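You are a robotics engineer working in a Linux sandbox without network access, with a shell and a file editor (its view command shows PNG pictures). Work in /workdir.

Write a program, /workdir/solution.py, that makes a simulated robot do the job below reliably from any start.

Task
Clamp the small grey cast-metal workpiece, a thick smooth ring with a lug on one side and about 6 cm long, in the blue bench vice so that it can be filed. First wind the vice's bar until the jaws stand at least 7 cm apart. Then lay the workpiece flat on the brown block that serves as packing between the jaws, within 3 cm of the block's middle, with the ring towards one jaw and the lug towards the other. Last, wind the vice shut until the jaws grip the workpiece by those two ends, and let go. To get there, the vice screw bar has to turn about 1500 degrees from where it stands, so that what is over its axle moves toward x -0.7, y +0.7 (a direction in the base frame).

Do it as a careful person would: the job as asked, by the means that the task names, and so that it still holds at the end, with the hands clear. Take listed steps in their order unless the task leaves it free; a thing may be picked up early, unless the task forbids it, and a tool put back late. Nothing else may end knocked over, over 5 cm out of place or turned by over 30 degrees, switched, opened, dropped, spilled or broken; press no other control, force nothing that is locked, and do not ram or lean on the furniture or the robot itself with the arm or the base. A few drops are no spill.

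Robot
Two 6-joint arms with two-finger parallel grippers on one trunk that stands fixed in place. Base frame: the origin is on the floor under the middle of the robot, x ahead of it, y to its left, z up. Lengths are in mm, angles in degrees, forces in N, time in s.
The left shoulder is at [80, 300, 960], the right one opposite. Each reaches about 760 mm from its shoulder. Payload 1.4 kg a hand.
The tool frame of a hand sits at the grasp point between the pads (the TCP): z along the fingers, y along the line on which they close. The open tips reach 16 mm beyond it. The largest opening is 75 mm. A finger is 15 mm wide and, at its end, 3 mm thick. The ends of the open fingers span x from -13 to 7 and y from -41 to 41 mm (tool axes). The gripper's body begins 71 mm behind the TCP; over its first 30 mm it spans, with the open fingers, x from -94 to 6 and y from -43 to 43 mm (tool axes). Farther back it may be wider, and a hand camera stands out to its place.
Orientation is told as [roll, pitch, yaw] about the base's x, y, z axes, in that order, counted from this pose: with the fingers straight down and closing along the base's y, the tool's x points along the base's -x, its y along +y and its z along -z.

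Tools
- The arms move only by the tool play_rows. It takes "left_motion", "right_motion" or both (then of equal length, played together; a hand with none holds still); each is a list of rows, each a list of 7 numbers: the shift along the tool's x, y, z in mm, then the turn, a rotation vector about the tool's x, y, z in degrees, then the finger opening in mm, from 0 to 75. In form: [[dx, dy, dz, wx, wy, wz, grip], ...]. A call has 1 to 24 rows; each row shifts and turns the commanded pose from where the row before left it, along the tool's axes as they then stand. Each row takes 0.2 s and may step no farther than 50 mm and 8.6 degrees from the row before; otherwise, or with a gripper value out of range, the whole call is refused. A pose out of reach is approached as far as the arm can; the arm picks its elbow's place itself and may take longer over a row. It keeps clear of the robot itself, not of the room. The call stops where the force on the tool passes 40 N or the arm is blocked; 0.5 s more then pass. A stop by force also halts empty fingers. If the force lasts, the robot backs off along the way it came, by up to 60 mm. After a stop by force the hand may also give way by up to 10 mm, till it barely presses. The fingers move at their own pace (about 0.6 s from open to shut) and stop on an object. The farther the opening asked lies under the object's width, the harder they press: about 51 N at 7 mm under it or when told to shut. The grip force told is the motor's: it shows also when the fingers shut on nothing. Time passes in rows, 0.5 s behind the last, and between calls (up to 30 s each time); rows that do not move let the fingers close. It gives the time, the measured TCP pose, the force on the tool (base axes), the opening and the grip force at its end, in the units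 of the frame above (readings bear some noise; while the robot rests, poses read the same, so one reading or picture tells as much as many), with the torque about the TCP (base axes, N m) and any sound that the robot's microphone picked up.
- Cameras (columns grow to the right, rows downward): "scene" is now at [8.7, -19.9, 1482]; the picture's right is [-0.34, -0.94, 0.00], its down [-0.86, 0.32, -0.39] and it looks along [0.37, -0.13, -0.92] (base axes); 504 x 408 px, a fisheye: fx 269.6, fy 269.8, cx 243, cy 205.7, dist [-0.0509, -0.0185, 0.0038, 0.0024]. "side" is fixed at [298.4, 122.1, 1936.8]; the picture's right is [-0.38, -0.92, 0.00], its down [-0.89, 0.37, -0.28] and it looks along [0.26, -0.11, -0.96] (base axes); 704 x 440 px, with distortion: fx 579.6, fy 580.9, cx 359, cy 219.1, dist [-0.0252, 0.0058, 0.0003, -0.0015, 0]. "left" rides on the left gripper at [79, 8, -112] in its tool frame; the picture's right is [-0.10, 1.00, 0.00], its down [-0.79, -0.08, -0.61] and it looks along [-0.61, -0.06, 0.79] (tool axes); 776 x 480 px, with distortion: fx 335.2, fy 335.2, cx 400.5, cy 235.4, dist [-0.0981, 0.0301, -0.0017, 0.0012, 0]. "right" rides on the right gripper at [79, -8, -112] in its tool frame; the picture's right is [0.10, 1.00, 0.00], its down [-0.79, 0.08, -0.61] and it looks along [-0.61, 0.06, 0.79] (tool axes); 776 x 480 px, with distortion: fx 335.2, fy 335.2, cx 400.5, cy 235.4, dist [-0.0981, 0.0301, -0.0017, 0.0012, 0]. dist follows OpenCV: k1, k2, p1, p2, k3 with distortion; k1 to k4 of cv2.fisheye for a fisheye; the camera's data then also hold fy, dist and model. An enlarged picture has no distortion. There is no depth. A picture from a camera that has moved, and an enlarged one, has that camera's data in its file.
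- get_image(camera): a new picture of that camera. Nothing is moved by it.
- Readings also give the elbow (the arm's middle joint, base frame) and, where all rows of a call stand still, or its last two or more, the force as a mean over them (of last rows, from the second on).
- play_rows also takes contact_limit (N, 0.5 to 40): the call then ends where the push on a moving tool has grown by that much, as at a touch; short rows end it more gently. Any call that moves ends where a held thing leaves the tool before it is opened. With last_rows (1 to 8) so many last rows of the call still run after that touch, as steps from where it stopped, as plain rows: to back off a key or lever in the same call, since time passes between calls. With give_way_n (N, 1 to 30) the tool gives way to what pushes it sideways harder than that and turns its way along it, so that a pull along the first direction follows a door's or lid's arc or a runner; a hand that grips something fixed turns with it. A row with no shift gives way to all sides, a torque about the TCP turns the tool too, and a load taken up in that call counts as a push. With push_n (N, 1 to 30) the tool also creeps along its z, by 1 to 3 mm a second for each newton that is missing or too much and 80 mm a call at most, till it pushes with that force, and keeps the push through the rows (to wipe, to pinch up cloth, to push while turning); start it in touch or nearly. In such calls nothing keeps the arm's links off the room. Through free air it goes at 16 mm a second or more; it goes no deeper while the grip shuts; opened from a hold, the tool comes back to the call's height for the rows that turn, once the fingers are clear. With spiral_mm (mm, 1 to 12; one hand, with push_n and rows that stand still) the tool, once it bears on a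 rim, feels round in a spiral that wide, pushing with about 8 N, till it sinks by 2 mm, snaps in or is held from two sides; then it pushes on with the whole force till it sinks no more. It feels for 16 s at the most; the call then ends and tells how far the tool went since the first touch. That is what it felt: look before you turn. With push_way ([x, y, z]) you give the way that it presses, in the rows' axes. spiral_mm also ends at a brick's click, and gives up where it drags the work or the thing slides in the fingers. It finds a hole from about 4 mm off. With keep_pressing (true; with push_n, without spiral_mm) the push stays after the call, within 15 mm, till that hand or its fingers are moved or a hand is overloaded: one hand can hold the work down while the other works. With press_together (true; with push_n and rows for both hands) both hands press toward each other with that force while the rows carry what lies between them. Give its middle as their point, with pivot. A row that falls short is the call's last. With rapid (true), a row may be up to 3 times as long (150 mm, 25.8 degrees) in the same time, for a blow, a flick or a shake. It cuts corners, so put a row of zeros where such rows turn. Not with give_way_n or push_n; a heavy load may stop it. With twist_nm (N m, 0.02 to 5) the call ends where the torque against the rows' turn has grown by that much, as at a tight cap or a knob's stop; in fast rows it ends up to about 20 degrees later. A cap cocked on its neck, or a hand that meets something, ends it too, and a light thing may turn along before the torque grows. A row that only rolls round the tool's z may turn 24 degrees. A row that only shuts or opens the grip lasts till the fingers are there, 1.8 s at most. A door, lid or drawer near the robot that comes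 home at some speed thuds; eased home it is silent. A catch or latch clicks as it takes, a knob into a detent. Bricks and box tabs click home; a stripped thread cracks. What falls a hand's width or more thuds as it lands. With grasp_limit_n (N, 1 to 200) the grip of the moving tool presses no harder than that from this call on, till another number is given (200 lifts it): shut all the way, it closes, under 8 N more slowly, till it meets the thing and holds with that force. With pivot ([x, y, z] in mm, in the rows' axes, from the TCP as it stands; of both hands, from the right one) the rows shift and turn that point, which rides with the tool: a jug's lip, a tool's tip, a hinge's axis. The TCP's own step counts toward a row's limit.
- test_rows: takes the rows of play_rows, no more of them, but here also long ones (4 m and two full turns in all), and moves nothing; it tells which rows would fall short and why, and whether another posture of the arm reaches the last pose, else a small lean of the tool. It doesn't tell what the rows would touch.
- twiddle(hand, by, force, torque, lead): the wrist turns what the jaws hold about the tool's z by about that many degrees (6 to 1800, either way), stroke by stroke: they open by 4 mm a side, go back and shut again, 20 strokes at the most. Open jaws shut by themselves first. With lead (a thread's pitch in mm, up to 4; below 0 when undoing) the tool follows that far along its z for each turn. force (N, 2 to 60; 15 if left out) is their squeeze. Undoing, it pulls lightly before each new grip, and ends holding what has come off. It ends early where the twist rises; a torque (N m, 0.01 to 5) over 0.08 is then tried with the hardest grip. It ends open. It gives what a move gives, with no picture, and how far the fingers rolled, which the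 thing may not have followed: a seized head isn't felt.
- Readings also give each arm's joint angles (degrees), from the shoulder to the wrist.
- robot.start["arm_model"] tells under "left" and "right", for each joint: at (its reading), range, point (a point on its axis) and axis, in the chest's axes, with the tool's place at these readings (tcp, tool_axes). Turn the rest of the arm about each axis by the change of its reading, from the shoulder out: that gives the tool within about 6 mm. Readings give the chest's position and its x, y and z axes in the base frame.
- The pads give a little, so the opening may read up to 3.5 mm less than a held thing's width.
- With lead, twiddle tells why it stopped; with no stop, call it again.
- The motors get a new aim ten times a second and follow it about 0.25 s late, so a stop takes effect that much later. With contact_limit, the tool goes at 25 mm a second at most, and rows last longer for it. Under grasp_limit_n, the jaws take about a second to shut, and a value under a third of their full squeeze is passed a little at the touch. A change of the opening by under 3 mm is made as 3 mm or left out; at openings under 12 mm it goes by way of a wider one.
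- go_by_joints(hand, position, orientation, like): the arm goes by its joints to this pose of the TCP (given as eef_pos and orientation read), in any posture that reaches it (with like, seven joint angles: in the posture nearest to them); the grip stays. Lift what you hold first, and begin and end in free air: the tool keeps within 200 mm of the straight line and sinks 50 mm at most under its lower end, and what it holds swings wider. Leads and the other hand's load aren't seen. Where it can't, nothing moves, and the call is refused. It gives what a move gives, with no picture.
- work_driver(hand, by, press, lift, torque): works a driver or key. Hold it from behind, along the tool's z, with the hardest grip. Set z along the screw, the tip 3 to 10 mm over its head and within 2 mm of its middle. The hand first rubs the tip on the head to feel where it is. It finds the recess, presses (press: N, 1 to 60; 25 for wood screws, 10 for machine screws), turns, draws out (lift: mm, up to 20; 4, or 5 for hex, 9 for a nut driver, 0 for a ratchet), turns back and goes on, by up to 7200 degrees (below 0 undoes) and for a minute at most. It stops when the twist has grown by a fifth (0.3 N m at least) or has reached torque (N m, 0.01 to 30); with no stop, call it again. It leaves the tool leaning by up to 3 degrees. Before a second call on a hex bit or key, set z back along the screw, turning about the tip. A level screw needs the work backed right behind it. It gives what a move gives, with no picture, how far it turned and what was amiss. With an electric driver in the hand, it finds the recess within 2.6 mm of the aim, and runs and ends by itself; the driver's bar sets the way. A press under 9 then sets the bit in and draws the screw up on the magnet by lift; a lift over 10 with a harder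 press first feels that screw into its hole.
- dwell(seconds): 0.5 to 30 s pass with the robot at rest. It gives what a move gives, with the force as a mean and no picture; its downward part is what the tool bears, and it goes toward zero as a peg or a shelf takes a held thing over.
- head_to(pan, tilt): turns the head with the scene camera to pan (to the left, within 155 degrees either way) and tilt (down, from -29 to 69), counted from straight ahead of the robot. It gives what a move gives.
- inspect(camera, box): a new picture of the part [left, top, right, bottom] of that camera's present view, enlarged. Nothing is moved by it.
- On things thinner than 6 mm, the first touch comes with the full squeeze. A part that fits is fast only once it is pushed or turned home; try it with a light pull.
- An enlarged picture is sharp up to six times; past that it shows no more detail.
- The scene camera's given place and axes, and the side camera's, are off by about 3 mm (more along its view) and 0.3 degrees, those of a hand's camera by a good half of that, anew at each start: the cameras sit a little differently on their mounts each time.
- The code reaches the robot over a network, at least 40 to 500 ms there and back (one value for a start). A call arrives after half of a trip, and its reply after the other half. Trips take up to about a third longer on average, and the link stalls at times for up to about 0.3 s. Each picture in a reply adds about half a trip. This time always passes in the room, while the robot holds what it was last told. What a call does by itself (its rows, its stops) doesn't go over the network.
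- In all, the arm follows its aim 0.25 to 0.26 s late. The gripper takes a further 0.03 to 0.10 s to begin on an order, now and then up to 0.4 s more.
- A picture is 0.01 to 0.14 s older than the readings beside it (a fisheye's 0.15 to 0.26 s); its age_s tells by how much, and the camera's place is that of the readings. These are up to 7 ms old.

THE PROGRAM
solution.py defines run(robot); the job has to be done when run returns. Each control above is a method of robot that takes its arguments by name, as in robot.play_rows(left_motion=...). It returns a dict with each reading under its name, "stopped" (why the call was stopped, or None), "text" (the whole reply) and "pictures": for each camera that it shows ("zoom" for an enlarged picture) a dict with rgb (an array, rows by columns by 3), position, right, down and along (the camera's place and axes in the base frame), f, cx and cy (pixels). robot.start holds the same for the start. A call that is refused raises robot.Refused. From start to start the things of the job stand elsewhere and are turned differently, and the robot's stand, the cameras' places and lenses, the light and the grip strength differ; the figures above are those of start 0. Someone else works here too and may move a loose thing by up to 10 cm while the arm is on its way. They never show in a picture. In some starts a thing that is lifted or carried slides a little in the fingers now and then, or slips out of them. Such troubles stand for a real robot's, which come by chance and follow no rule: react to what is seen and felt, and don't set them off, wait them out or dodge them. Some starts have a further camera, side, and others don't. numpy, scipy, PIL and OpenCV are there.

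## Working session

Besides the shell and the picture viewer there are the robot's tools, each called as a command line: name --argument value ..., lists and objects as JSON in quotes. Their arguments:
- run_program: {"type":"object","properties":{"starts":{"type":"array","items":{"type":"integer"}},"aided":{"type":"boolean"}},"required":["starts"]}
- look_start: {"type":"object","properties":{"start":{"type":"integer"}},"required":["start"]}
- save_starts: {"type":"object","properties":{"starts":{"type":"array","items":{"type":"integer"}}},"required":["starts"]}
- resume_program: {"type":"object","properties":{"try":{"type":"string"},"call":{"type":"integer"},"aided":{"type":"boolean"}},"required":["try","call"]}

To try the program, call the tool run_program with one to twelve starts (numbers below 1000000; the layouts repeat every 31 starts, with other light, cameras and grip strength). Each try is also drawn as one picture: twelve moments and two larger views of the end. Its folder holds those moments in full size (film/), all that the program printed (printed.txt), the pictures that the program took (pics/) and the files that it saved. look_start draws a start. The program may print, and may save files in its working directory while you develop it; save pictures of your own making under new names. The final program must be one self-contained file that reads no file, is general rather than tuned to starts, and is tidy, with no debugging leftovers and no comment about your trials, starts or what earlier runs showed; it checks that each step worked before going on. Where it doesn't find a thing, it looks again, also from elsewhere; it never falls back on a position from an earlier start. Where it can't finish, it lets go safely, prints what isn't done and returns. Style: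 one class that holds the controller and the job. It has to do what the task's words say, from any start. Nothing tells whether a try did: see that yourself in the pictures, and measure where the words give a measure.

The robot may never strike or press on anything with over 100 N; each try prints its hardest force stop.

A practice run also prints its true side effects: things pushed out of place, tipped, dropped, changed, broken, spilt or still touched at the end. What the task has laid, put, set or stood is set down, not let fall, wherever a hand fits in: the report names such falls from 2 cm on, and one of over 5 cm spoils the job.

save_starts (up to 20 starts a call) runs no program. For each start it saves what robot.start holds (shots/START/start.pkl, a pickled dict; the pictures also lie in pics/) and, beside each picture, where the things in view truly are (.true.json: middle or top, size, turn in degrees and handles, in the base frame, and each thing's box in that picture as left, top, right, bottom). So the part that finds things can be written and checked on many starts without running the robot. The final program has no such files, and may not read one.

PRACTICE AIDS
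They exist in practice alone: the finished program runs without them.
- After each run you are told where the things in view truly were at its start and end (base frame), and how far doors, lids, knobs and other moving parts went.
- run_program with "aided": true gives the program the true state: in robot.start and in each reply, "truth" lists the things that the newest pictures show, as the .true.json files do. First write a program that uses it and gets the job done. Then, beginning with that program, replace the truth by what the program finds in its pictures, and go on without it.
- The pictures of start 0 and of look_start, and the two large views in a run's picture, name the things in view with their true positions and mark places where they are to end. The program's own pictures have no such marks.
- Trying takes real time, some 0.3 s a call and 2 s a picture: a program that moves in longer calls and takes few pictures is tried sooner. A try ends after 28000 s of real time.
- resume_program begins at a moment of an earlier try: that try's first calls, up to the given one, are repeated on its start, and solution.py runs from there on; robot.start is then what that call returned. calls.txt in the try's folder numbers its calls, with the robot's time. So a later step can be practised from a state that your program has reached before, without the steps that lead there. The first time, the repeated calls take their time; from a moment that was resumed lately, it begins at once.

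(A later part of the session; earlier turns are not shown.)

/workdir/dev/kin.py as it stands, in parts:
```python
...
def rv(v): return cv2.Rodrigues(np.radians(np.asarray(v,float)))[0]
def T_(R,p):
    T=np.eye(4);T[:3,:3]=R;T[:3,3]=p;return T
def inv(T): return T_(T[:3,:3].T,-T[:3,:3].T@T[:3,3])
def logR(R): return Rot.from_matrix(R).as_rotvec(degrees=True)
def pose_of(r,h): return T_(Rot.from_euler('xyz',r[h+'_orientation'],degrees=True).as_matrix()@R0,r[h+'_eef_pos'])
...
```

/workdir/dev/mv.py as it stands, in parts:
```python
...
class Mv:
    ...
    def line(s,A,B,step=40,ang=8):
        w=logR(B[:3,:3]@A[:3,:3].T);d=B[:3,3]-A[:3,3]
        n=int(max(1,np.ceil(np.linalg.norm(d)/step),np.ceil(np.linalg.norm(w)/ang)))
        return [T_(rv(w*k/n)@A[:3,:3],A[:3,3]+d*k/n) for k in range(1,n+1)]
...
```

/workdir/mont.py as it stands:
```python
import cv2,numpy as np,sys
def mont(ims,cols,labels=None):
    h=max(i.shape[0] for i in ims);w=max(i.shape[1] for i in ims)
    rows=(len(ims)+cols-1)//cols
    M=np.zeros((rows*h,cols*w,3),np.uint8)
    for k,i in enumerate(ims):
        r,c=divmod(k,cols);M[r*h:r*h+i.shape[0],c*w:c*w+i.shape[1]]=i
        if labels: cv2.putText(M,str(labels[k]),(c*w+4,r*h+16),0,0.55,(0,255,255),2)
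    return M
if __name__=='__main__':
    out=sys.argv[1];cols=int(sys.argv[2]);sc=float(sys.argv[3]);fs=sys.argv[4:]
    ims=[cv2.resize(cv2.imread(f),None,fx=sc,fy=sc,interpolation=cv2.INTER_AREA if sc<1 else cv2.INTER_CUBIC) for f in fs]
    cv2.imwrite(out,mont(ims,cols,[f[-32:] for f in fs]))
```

View /workdir/v/a.png

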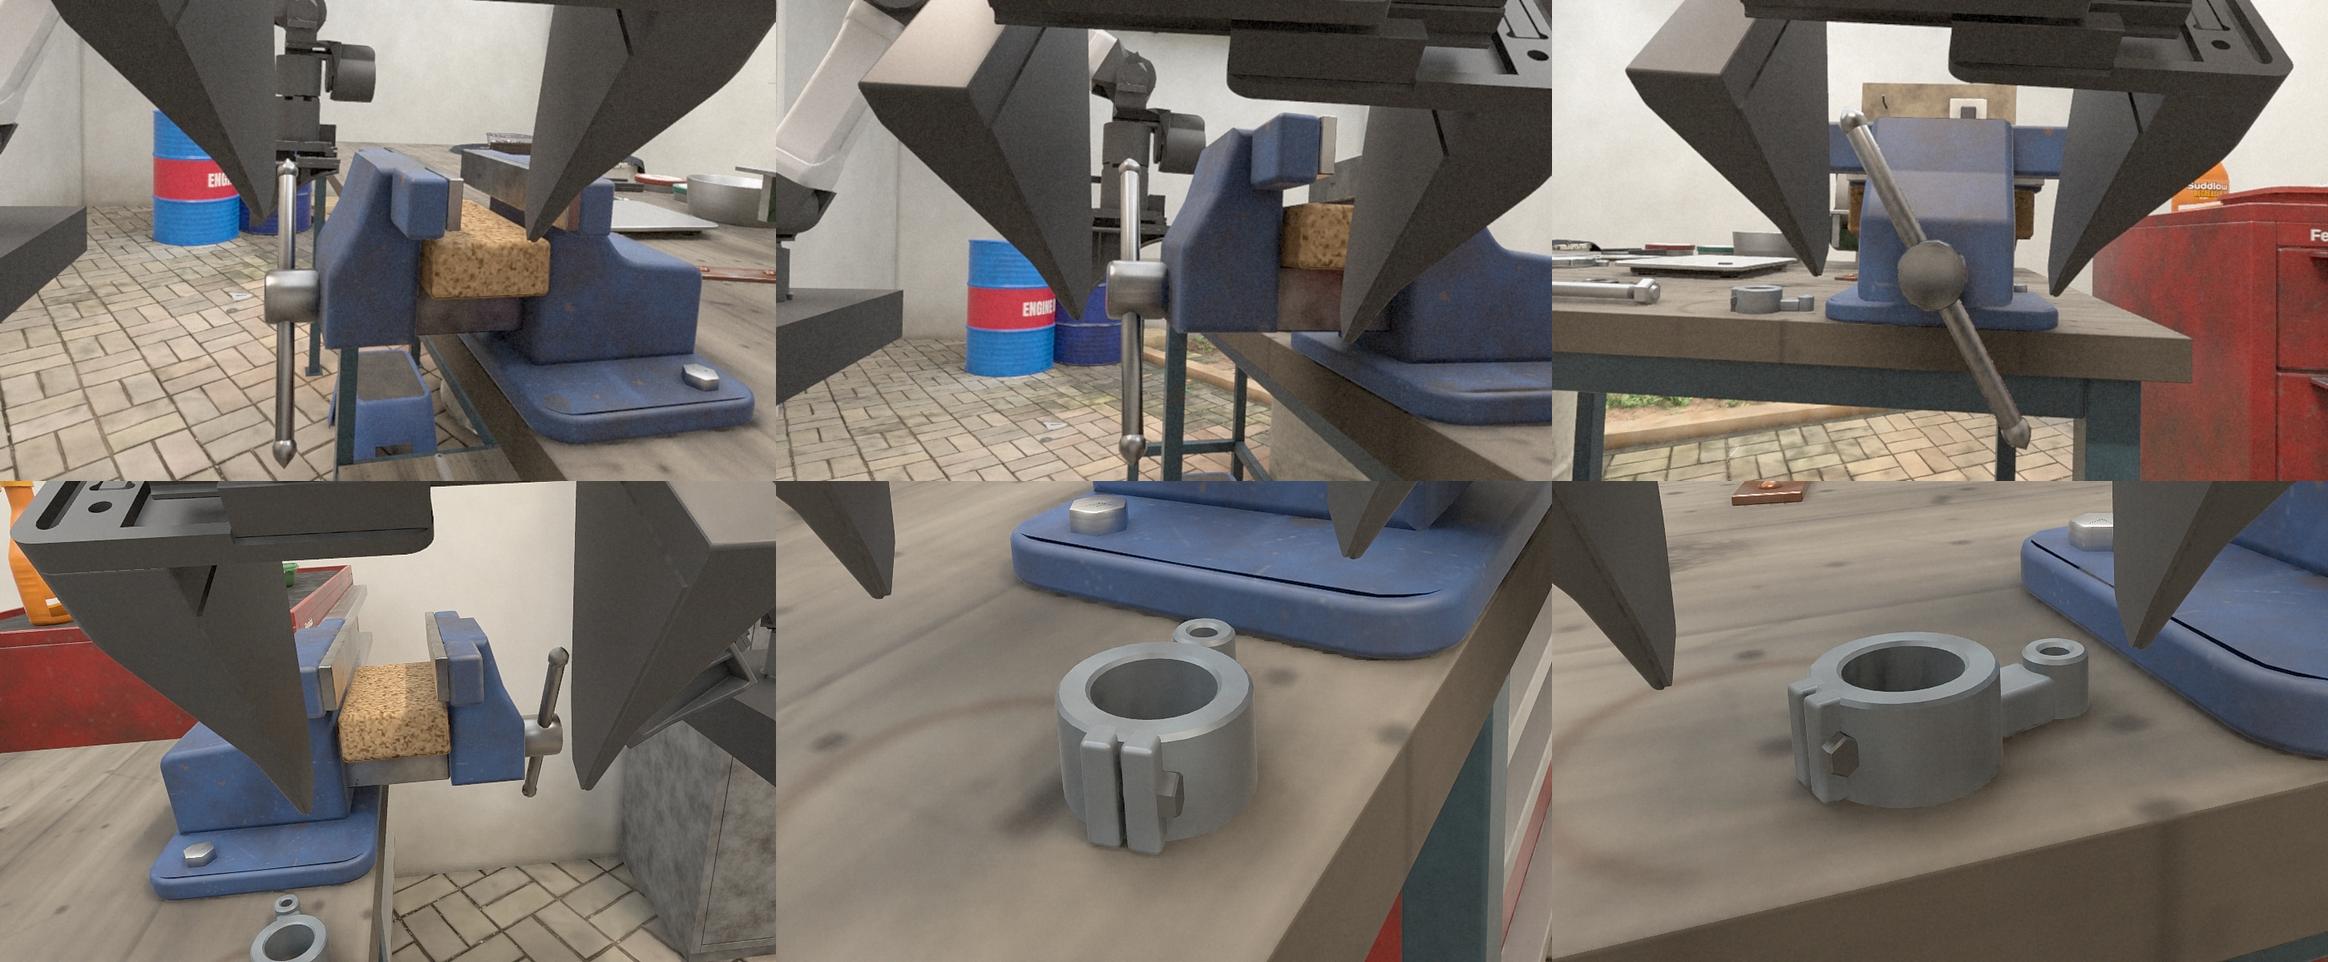

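```bash
cd /workdir; cat > dev/vis.py <<'E'
import sys;sys.path.insert(0,'/workdir/dev');sys.path.insert(0,'/workdir')
from kin import *
from mv import project
from mont import mont
from scipy.spatial import ConvexHull
import pickle,json,glob
def cam_pose(pic):
    U,_,V=np.linalg.svd(np.array([pic['right'],pic['down'],pic['along']]).T)
    return T_(U@V,pic['position'])
def ap(T,P): return np.asarray(P,float)@T[:3,:3].T+T[:3,3]
def proj(pic,X):
    z=np.maximum(X[:,2],1e-3);x=X[:,0]/z;y=X[:,1]/z;r2=x*x+y*y;d=pic.get('dist')
    if pic.get('model')=='fisheye':
        r=np.sqrt(r2)+1e-12;th=np.arctan(r);k=th*(1+d[0]*th**2+d[1]*th**4+d[2]*th**6+d[3]*th**8)/r;x,y=x*k,y*k
    elif d is not None:
        r2=np.minimum(r2,4);k=1+d[0]*r2+d[1]*r2**2+d[4]*r2**3
        x,y=x*k+2*d[2]*x*y+d[3]*(r2+2*x*x),y*k+d[2]*(r2+2*y*y)+2*d[3]*x*y
    return np.c_[pic['f']*x+pic['cx'],pic.get('fy',pic['f'])*y+pic['cy']]
def box(x,y,z): return np.array([(a,b,c) for a in x for b in y for c in z],float)
def prism(xz,w): return np.array([(a,s*w,c) for a,c in xz for s in(-1,1)],float)
def circ(r,n=24): a=np.arange(n)*2*np.pi/n;return np.c_[np.cos(a),np.sin(a)]*r
def solid(V,mat,r=0.):
    H=ConvexHull(V);E=[]
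    for f,(s,nb) in enumerate(zip(H.simplices,H.neighbors)):
        for k,g in enumerate(nb):
            if f<g and H.equations[f,:3]@H.equations[g,:3]<0.9999: E.append([*np.delete(s,k),f,g])
    return dict(V=V,eq=H.equations,planes=np.unique(H.equations.round(5),axis=0)-[0,0,0,r],E=np.array(E),mat=mat,r=r)
def cast(parts,o,D):
    best=np.full(len(D),np.inf);idx=np.full(len(D),-1)
    for i,p in enumerate(parts):
        den=D@p['planes'][:,:3].T;den[np.abs(den)<1e-9]=1e-9;t=-(p['planes'][:,:3]@o+p['planes'][:,3])/den
        a=np.where(den<0,t,-np.inf).max(1);b=np.where(den>0,t,np.inf).min(1)
        hit=(a<b)&(a>0)&(a<best);best[hit]=a[hit];idx[hit]=i
    return best,idx
def outline(parts,o,step=3.,alledges=False):
    S=[]
    for i,p in enumerate(parts):
        fr=p['eq'][:,:3]@o+p['eq'][:,3]>0;E=p['E'];mid=p['V'].mean(0)
        for a,b,f,g in E[fr[E[:,2]]!=fr[E[:,3]]]:
            A,B=p['V'][a],p['V'][b];L=np.linalg.norm(B-A);n=int(L/step+0.7)
            N=np.cross(B-A,A-o);N/=np.linalg.norm(N);N*=np.sign(N@(A-mid))
            for t in (np.arange(n)+.5)/max(n,1): S.append([i,a,b,t,*(A+t*(B-A)+N*p['r']),*N])
    S=np.array(S);X=S[:,4:7];N=S[:,7:10];own=S[:,0].astype(int);rr=np.array([p['r'] for p in parts])[own,None]
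    ti,ii=cast(parts,o,X-N*1.0-o);to,io=cast(parts,o,X+N*(1.0+.45*rr)-o)
    mats=np.array([p['mat'] for p in parts]+['none']);dist=np.linalg.norm(X-o,axis=1)
    ok=(ii==own)&((to-1)*dist>-3-rr[:,0])
    return dict(own=own[ok],a=S[ok,1].astype(int),b=S[ok,2].astype(int),t=S[ok,3],X=X[ok],N=N[ok],inn=mats[own[ok]],out=mats[io[ok]])
def feats(rgb):
    f=cv2.GaussianBlur(rgb.astype(np.float32),(0,0),0.8);s=f.sum(2)+30
    return np.dstack([(f[...,2]-f[...,0])/s,np.log(s)])
def sample(F,U):
    return cv2.remap(F,U[...,0].astype(np.float32),U[...,1].astype(np.float32),cv2.INTER_LINEAR,borderMode=cv2.BORDER_REPLICATE)
DIM=dict(pt=6,pw=75,pz0=94,pz1=122,jt=16,jw=75,jz0=94,jz1=121,bw=36,mx0=6,mx1=56,mz0=30,mz1=66,mx2=40,mz2=96,mx3=34,mz3=121,
  fx0=6,fx1=84,fz1=72,fx2=40,fx3=32,fz3=121,fw=40,bx0=-28,bx1=94,bby=80,bz=14,br=18,hub=13,hx=82,barx=72,barr=4.5,barl=84,az=46,kx=-25,kl=31,kw=55,kz0=62,kz1=92,r=2.5,kr=3)
def vice_pts(d,gap,ang):
    r=d['r'];P=[]
    def mv(V): return V*[-1,1,1]-[gap,0,0]
    pl=box((0,d['pt']),(-d['pw'],d['pw']),(d['pz0'],d['pz1']))
    jw=box((d['pt'],d['pt']+d['jt']-r),(-d['jw']+r,d['jw']-r),(d['jz0']+r,d['jz1']-r))
    P+=[(pl,'steel',0),(mv(pl),'steel',0),(jw+[r*.999,0,0]*(jw[:,:1]<d['pt']+1),'blue',r),(mv(jw+[r*.999,0,0]*(jw[:,:1]<d['pt']+1)),'blue',r)]
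    P+=[(mv(prism([(d['mx0']+r,d['mz0']+r),(d['mx1']-r,d['mz0']+r),(d['mx1']-r,d['mz1']),(d['mx2']-r,d['mz2']),(d['mx0']+r,d['mz2'])],d['bw']-r)),'blue',r)]
    P+=[(mv(prism([(d['mx0']+r,d['mz2']-5),(d['mx2']-r,d['mz2']),(d['mx3']-r,d['mz3']-r),(d['mx0']+r,d['mz3']-r)],d['bw']-r)),'blue',r)]
    P+=[(box((d['fx0']+r,d['fx1']-r),(-d['fw']+r,d['fw']-r),(5,d['fz1']-r)),'blue',r)]
    P+=[(prism([(d['fx0']+r,d['fz1']-5),(d['fx2']-r,d['fz1']-5),(d['fx3']-r,d['fz3']-r),(d['fx0']+r,d['fz3']-r)],d['fw']-r),'blue',r)]
    c=circ(d['br']-r,16)
    cx=np.where(np.cos((np.arange(16)+.01)*np.pi/8)>0,d['bx1']-d['br'],d['bx0']+d['br']);cy=np.where(np.sin((np.arange(16)+.01)*np.pi/8)>0,1,-1)*(d['bby']-d['br'])
    a=(np.arange(16)+.5)*np.pi/8;c=np.c_[np.cos(a),np.sin(a)]*(d['br']-r)/np.cos(np.pi/16)
    P+=[(np.array([(x,y,z) for x,y in c+np.c_[cx,cy] for z in(r,d['bz']-r)]),'blue',r)]
    P+=[(mv(np.array([(x,y,d['az']+z) for y,z in circ(d['hub'],16) for x in(d['mx1'],d['hx'])])),'steel',0)]
    B=box((-.1,.1),(-.1,.1),(-d['barl']+d['barr'],d['barl']-d['barr']))@rv([ang,0,0]).T
    P+=[(B+[-gap-d['barx'],0,d['az']],'steel',d['barr']-.1)]
    k=d['kr'];P+=[(box((d['kx']-d['kl']+k,d['kx']+d['kl']-k),(-d['kw']+k,d['kw']-k),(d['kz0']+k,d['kz1']-k)),'cork',k)]
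    P+=[(box((-gap-10,10),(-17,17),(32,62)),'steel',0)]
    return P
def vice_T(truth):
    T={t['name']:t for t in truth};a=-np.array(T['vice screw bar']['axis']);a/=np.linalg.norm(a)
    return T_(rv([0,0,np.degrees(np.arctan2(a[1],a[0]))]),np.array(T['sanding block']['centre'])+25*a-[0,0,77])
def truth(s):
    T={}
    for f in glob.glob(f'/workdir/shots/{s%31}/pics/*.true.json'):
        for t in json.load(open(f))['things']: T[t['name']]=t
    return list(T.values())
def draw(pic,C,X,col=(0,255,0),im=None,sc=1):
    if im is None: im=cv2.resize((255*(pic['rgb'][...,::-1]/255.)**0.75).astype(np.uint8),None,fx=sc,fy=sc,interpolation=cv2.INTER_CUBIC)
    for u in (proj(pic,ap(inv(C),X))+.5)*sc-.5:
        if np.abs(u).max()<5000: cv2.circle(im,(int(round(u[0])),int(round(u[1]))),1,col,-1)
    return im
E
cat > dev/t2.py <<'E'
from vis import *
ims=[]
parts=[solid(*p) for p in vice_pts(DIM,50,-30)]
for s in (32,0,13):
    V=vice_T(truth(s))
    for e in pickle.load(open(f'runs/005_start{s}/log.pkl','rb')):
        if e['tag']=='vice':
            C=inv(V)@cam_pose(e['pic']);o=outline(parts,C[:3,3]);ims.append(draw(e['pic'],C,o['X'],sc=1.1)[:520,:600])
cv2.imwrite('v/a.png',mont(ims,3))
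E
python3 dev/t2.py
```

```text
(no output)
```

View /workdir/v/a.png

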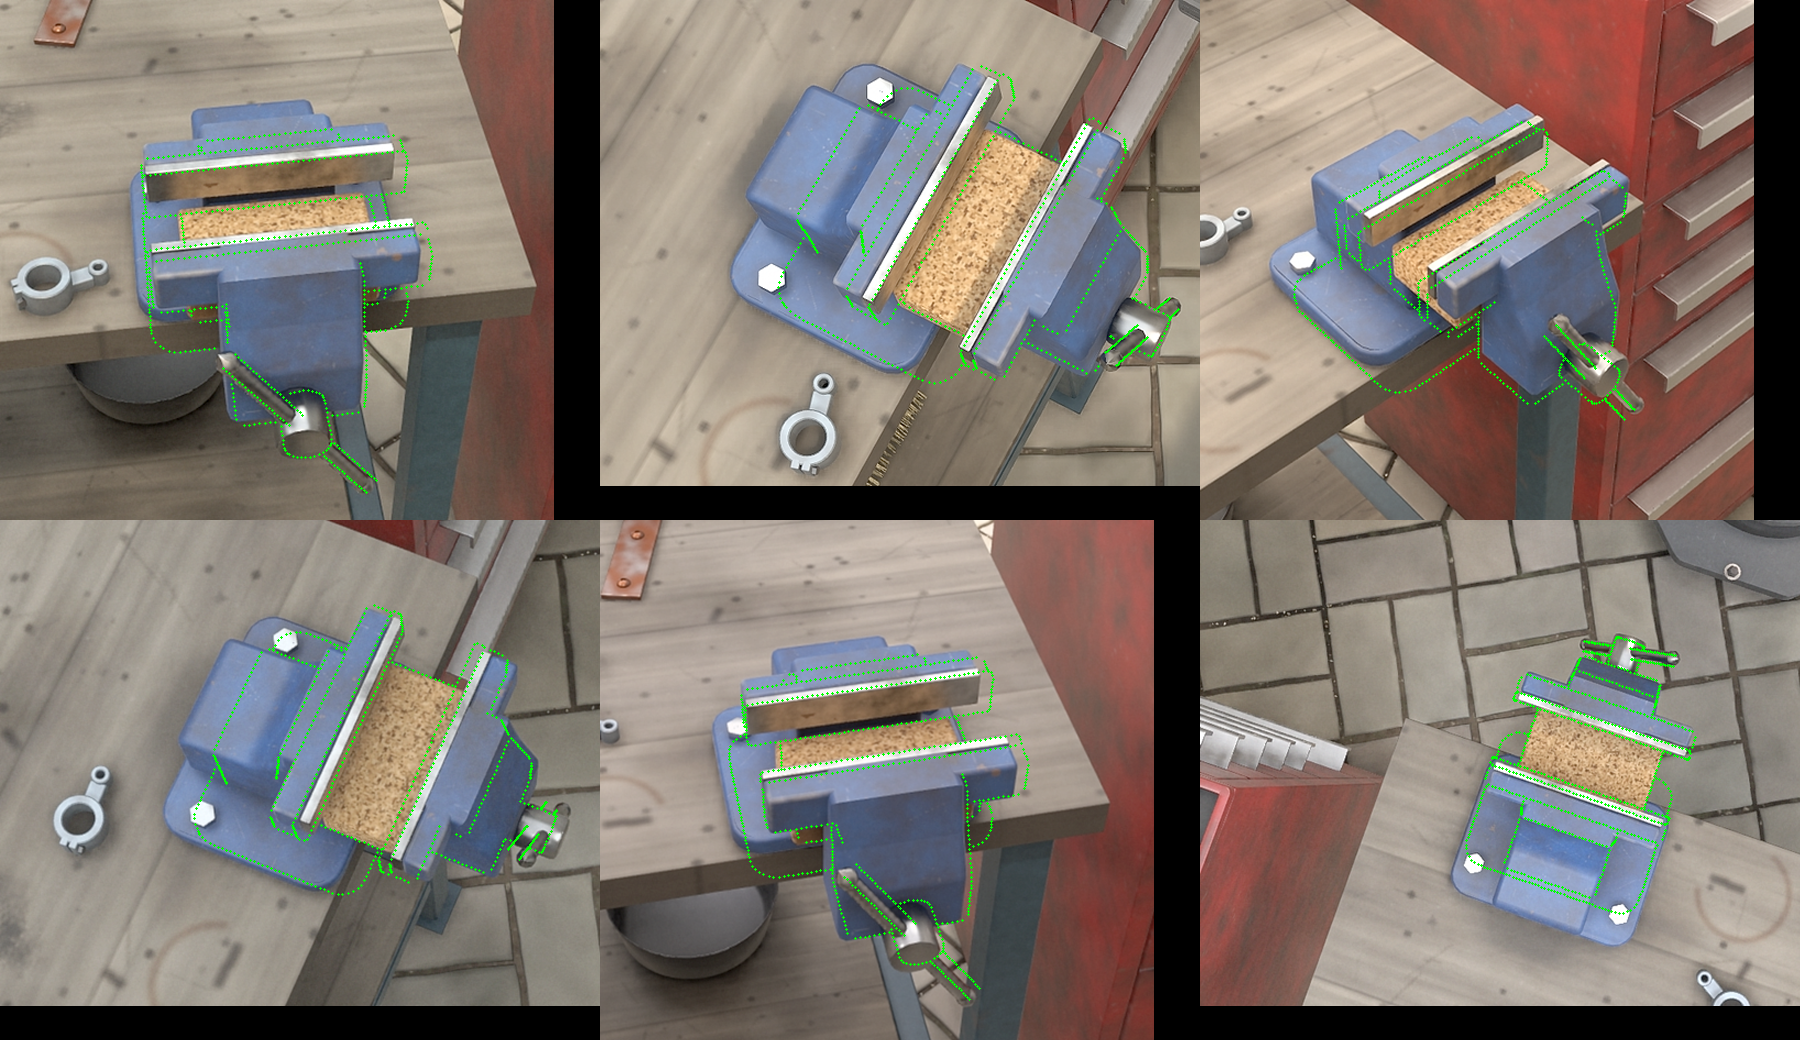

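```bash
cd /workdir; cat > dev/t3.py <<'E'
from vis import *
L={e['tag']:e for e in pickle.load(open('runs/004_start1/log.pkl','rb'))}
ims=[]
for tag,kind,c in (('grip90shut','xz',0),('grip-90shut','xz',0),('grip0','yz',-20),('grip0shut','yz',-20)):
    e=L[tag];T=pose_of(e['state'],'right');C=inv(T)@cam_pose(e['pic'])
    a,b=np.meshgrid(np.arange(-110,110,.4),np.arange(30,-230,-.4))
    P=np.c_[a.ravel(),0*a.ravel()+c,b.ravel()] if kind=='xz' else np.c_[0*a.ravel()+c,a.ravel(),b.ravel()]
    im=sample(e['pic']['rgb'][...,::-1].copy(),proj(e['pic'],ap(inv(C),P)).reshape(*a.shape,2))
    for x in range(-100,101,20): cv2.line(im,(int((x+110)/.4),0),(int((x+110)/.4),999),(0,255,0) if x==0 else (0,200,200),1);cv2.putText(im,str(x),(int((x+110)/.4),640),0,.4,(255,255,255))
    for z in range(20,-221,-20): cv2.line(im,(0,int((30-z)/.4)),(999,int((30-z)/.4)),(0,255,0) if z==0 else (0,200,200),1);cv2.putText(im,str(z),(0,int((30-z)/.4)),0,.4,(255,255,255))
    ims.append(im);print(C[:3,3])
cv2.imwrite('v/a.png',mont(ims,4))
E
python3 dev/t3.py
```

```text
[ 162.82185907  648.05979598 -241.01861556]
[-167.70935023 -647.50900441 -253.89809579]
[-645.53099442  165.57831669 -241.83135919]
[-645.64263043  164.98527378 -242.11345111]
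```

View /workdir/v/a.png

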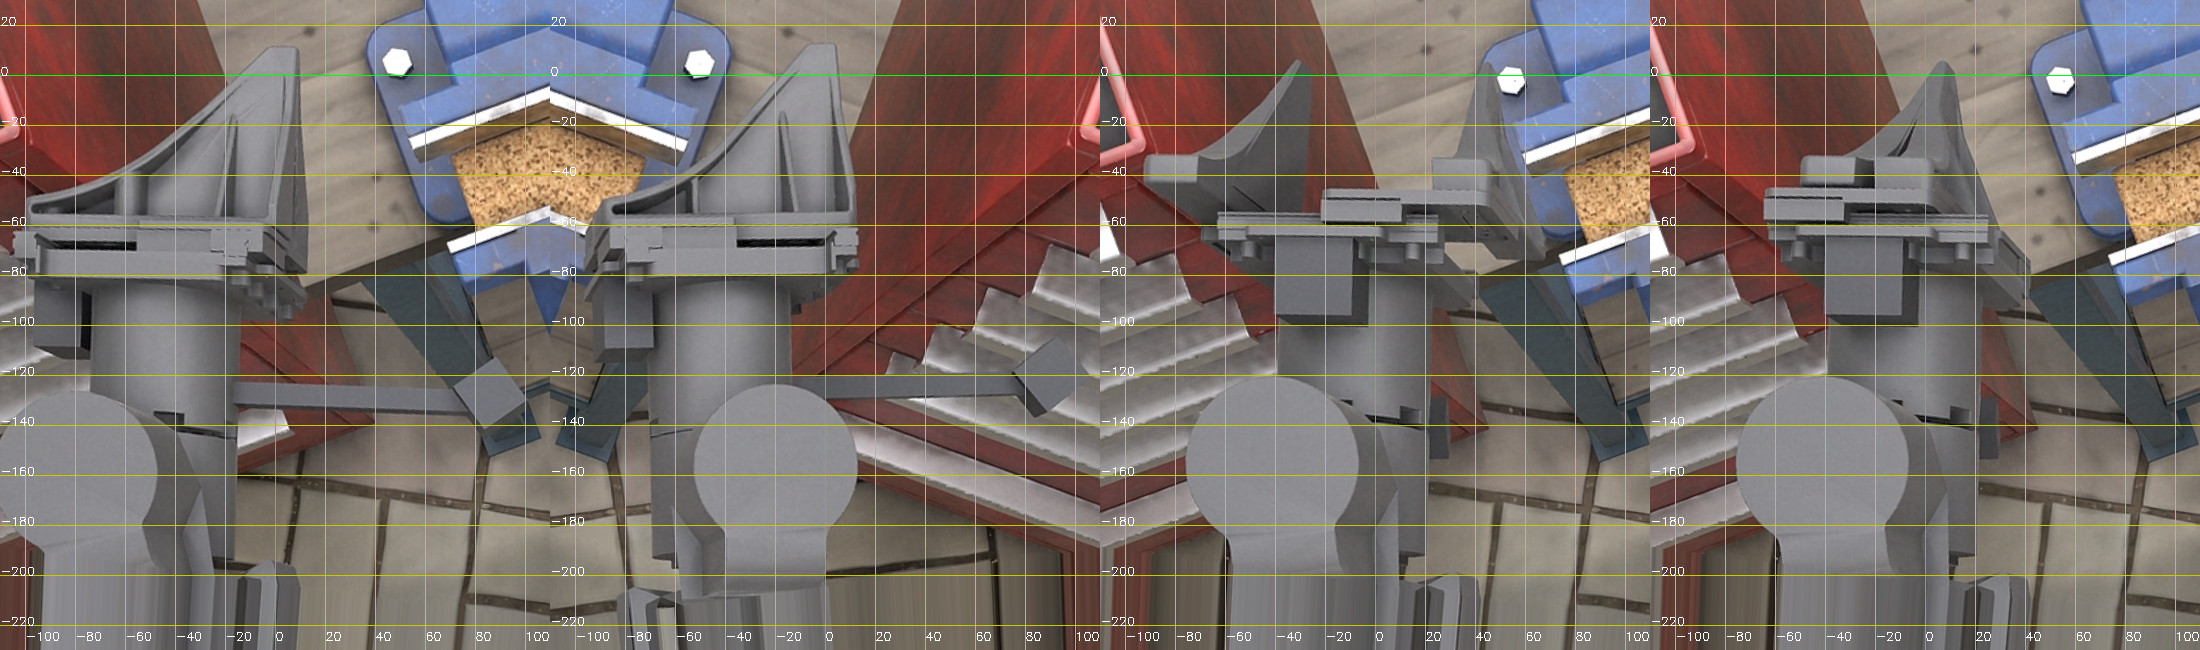

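```bash
cd /workdir; cat >> dev/vis.py <<'E'
def grip_pts(gap):
    P=[]
    for s in(-1,1):
        g=gap/2
        P.append(np.array([(x,s*y,z) for z,x0,x1,th in((10,-5,6,3),(-20,-30,6,12),(-60,-60,7,27)) for x in(x0,x1) for y in(g,g+th)]))
        P.append(np.array([(x,s*y,z) for z,x0,x1,th in((-30,-45,-30,14),(-48,-93,-30,24),(-71,-93,7,27)) for x in(x0,x1) for y in(g,g+th)]))
    P.append(box((-95,8),(-44,44),(-92,-60)))
    return P
def grip_mask(pic,hand,gap):
    sg=1 if hand=='left' else -1
    Rc=np.array([[-.1*sg,1,0],[-.79,-.08*sg,-.61],[-.61,-.06*sg,.79]]).T
    U,_,V=np.linalg.svd(Rc);Ci=inv(T_(U@V,[79,8*sg,-112]))
    M=np.zeros(pic['rgb'].shape[:2],np.uint8)
    for P in grip_pts(gap): cv2.fillConvexPoly(M,cv2.convexHull(proj(pic,ap(Ci,P)).astype(np.int32)),1)
    k=int(pic['f']*0.035)|1
    return cv2.dilate(M,np.ones((2*k+1,2*k+1),np.uint8))
def edges_of(o,pic,C,mask=None):
    pol=(o['inn']=='blue')*1.-(o['out']=='blue')*1.
    pol=np.where((pol==0)&(o['inn']=='cork')&(o['out']!='cork'),-1,pol)
    pol=np.where((pol==0)&(o['out']=='cork')&(o['inn']!='cork'),1,pol)
    Ci=inv(C);Xc=ap(Ci,o['X']);U=proj(pic,Xc);n=proj(pic,ap(Ci,o['X']+o['N']*.2))-U;n/=np.linalg.norm(n,axis=1)[:,None]
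    H,W=pic['rgb'].shape[:2];ok=(pol!=0)&(Xc[:,2]>20)&(U[:,0]>3)&(U[:,0]<W-4)&(U[:,1]>3)&(U[:,1]<H-4)
    if mask is not None: ok&=mask[np.clip(U[:,1],0,H-1).astype(int),np.clip(U[:,0],0,W-1).astype(int)]==0
    r={k:v[ok] for k,v in o.items()};r.update(U=U[ok],n=n[ok],pol=pol[ok]);return r
def search(F,e,half):
    s=np.arange(-half-1,half+1.01,.5);P=sample(F,e['U'][:,None]+s[None,:,None]*e['n'][:,None])
    G=(P[:,:-4]-P[:,4:])*e['pol'][:,None];s=s[2:-2]
    k=np.argmax(G*np.exp(-.5*(s/half)**2),1);i=np.arange(len(k))
    near=np.abs(s[None]-s[k][:,None])<=2;w=np.maximum(G-.5*G[i,k][:,None],0)*near
    d=(w*s).sum(1)/(w.sum(1)+1e-9);return d,np.clip(G[i,k]/.03,0,1)*(G[i,k]>.008)
def coarse(F,e,pic,C,rng,rolls=(0,)):
    sg=max(1.5,rng/20);B=cv2.GaussianBlur(F,(0,0),sg);gy,gx=np.gradient(B);m=np.hypot(gx,gy);k=1/(m+.02/sg);gx*=k;gy*=k
    best=(-1,)
    for ro in rolls:
        C2=C@T_(rv([0,0,ro]),[0,0,0]);U=proj(pic,ap(inv(C2),e['X']));U0=U.mean(0)
        d=np.arange(-rng,rng+.1,sg);D=np.stack(np.meshgrid(d,d),-1).reshape(-1,2)
        Q=U[None,::3]+D[:,None];sc=-((sample(gx,Q)*e['n'][::3,0]+sample(gy,Q)*e['n'][::3,1])*e['pol'][::3]).mean(1)
        j=sc.argmax()
        if sc[j]>best[0]:
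            a=np.r_[(U0-[pic['cx'],pic['cy']])/pic['f'],1];b=a+np.r_[D[j]/pic['f'],0];a/=np.linalg.norm(a);b/=np.linalg.norm(b)
            best=(sc[j],C2@T_(rv(np.degrees(np.cross(b,a))),[0,0,0]))
    return best
def dT(x): return T_(rv(x[3:6]),x[:3])
E
cat > dev/ba.py <<'E'
from vis import *
D=dict(DIM,bx0=0,bx1=120,fx1=108,pw=70,jw=70,pz1=123,barx=72)
views=[]
for run,s in [('005',32),('005',0),('005',2),('005',5),('005',13),('005',17),('004',1)]:
    V=vice_T(truth(s))
    for e in pickle.load(open(f'runs/{run}_start{s}/log.pkl','rb')):
        if e['tag'] in('vice','profz','frontz','v2','v3','v4','v6','w1','v5'):
            hand=e['cam'] in('left','right')
            views.append(dict(pic=e['pic'],C0=inv(V)@cam_pose(e['pic']),hand=hand,F=feats(e['pic']['rgb'])[...,0].copy(),mask=grip_mask(e['pic'],e['cam'],75) if hand else None,tag=(s,e['cam'],e['tag'])))
parts=[solid(*p) for p in vice_pts(D,50,-30)]
for v in views:
    e=edges_of(outline(parts,v['C0'][:3,3]),v['pic'],v['C0'],v['mask'])
    sc,v['C']=coarse(v['F'],e,v['pic'],v['C0'],v['pic']['f']*(.14 if v['hand'] else .015),(-4,-2,0,2,4) if v['hand'] else (0,))
keys=[k for k in D if k not in('az','r','kr','kx','kl','kw','kz0','kz1','barl','mx0','fx0')]
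D0=dict(D)
for it,mm in enumerate([6,6,5,5,4,4,3,3,2,2,2,1.5,1.5,1.5]):
    pts=vice_pts(D,50,-30);parts=[solid(*p) for p in pts];dp={k:vice_pts(dict(D,**{k:D[k]+.01}),50,-30) for k in keys}
    n=len(keys)+6*len(views);H=np.zeros((n,n));g=np.zeros(n);rs=[]
    for j,v in enumerate(views):
        C=v['C'];pic=v['pic'];e=edges_of(outline(parts,C[:3,3],2),pic,C,v['mask']);ppm=pic['f']/np.linalg.norm(e['X']-C[:3,3],axis=1).mean()
        d,w=search(v['F'],e,max(3,int(mm*ppm)));w=w/(1+(d/ppm/(mm/3))**2)/ppm**2/1.0
        Jm=np.zeros((len(d),n));Ci=inv(C)
        for a,k in enumerate(keys):
            dX=np.array([(1-t)*(dp[k][o][0][p]-pts[o][0][p])+t*(dp[k][o][0][q]-pts[o][0][q])+N*(dp[k][o][2]-pts[o][2]) for o,p,q,t,N in zip(e['own'],e['a'],e['b'],e['t'],e['N'])])
            Jm[:,a]=((proj(pic,ap(Ci,e['X']+dX))-e['U'])*e['n']).sum(1)/.01
        b=len(keys)+6*j
        for a in range(6): Jm[:,b+a]=((proj(pic,ap(inv(C@dT(np.eye(6)[a]*.001)),e['X']))-e['U'])*e['n']).sum(1)/.001
        H+=Jm.T@(Jm*w[:,None]);g+=Jm.T@(w*d)
        E=inv(C)@v['C0'];x=np.r_[E[:3,3],logR(E[:3,:3])];pw=1/np.array([15]*3+[6]*3 if v['hand'] else [2.5]*3+[.25]*3)**2*(1 if v['hand'] else 5)
        H[b:b+6,b:b+6]+=np.diag(pw);g[b:b+6]+=pw*x;v['x']=x;v['rms']=np.median(np.abs(d))/ppm
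    for a,k in enumerate(keys): pw=1e3 if it<2 else .05;H[a,a]+=pw;g[a]+=pw*(D0[k]-D[k])
    x=np.linalg.solve(H,g)
    for a,k in enumerate(keys): D[k]+=x[a]
    for j,v in enumerate(views): v['C']=v['C']@dT(x[len(keys)+6*j:][:6])
print({k:round(float(x),1) for k,x in D.items()})
for v in views: print(v['tag'],v['x'].round(1),round(v['rms'],2))
parts=[solid(*p) for p in vice_pts(D,50,-30)]
ims=[draw(v['pic'],v['C'],outline(parts,v['C'][:3,3],2)['X'])[:480] for v in views]
cv2.imwrite('v/a.png',mont([ims[i] for i in(0,1,2,3,4,5)],3));pickle.dump((D,[(v['tag'],v['C']) for v in views]),open('dev/ba.pkl','wb'))
E
time python3 dev/ba.py
```

```text
{'pt': 8.0, 'pw': 70.8, 'pz0': 95.6, 'pz1': 124.0, 'jt': 18.0, 'jw': 71.0, 'jz0': 98.4, 'jz1': 126.3, 'bw': 37.1, 'mx0': 6.0, 'mx1': 55.4, 'mz0': 30.3, 'mz1': 68.7, 'mx2': 43.1, 'mz2': 92.2, 'mx3': 34.6, 'mz3': 124.9, 'fx0': 6.0, 'fx1': 115.0, 'fz1': 69.0, 'fx2': 41.4, 'fx3': 39.3, 'fz3': 125.1, 'fw': 39.3, 'bx0': -7.6, 'bx1': 121.9, 'bby': 84.5, 'bz': 14.3, 'br': 20.9, 'hub': 14.8, 'hx': 81.5, 'barx': 75.4, 'barr': 5.2, 'barl': 84.0, 'az': 46.0, 'kx': -25.0, 'kl': 31.0, 'kw': 55.0, 'kz0': 62.0, 'kz1': 92.0, 'r': 2.5, 'kr': 3.0}
(32, 'zoom', 'vice') [-2.  -1.6  2.5  0.  -0.1  0.1] 0.31
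(32, 'zoom', 'vice') [-1.3  0.7 -1.   0.  -0.1  0. ] 0.27
(32, 'zoom', 'profz') [-2.  -7.1  5.4  0.3  0.2 -0.6] 1.1
(32, 'zoom', 'profz') [ 0.2 -5.7  8.2  0.3  0.1 -0.1] 0.84
(32, 'zoom', 'frontz') [ 1.  -0.1  2.3 -0.2 -0.1 -0.7] 1.19
(32, 'zoom', 'profz') [ 1.9 -0.8 -1.8  0.3  0.3  0.2] 0.68
(0, 'zoom', 'vice') [ 0.3 -2.  -0.5  0.3  0.1 -0.2] 0.31
(0, 'zoom', 'vice') [ 0.3  0.9  0.9 -0.1  0.2 -0.1] 0.29
(2, 'zoom', 'vice') [-1.   0.2  0.2 -0.1 -0.   0.3] 0.4
(2, 'zoom', 'vice') [-0.1 -0.  -0.2  0.1  0.1  0.1] 0.34
(5, 'zoom', 'vice') [ 0.8 -1.4  0.2  0.1  0.1  0. ] 0.28
(5, 'zoom', 'vice') [-1.4 -0.  -0.5 -0.   0.  -0. ] 0.28
(13, 'zoom', 'vice') [-2.5  0.9  1.3 -0.  -0.1  0.2] 0.27
(13, 'zoom', 'vice') [-0.6  0.2 -3.5 -0.   0.  -0. ] 0.41
(17, 'zoom', 'vice') [ 0.3  0.2 -3.9 -0.1 -0.1 -0.1] 0.35
(17, 'zoom', 'vice') [-0.4 -0.4 -0.9  0.1  0.1 -0. ] 0.3
(1, 'right', 'v2') [ 1.1  1.5  3.8  0.2  0.2 -2.4] 0.3
(1, 'right', 'v3') [ 3.1  3.9  4.7  0.9 -0.1 -1.9] 0.56
(1, 'right', 'v4') [-0.4 -2.6  7.4  1.5 -0.4 -2.6] 0.72
(1, 'right', 'v5') [-1.6 -1.9  1.9  0.1  0.5 -2.8] 0.28
(1, 'left', 'w1') [-5.4 -0.1  1.  -1.1  1.1 -0.7] 0.44
(1, 'left', 'v6') [ 4.1 -5.3 -4.  -1.1  0.1  0. ] 0.63
real	0m42.268s
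user	1m13.560s
sys	0m0.208s
```

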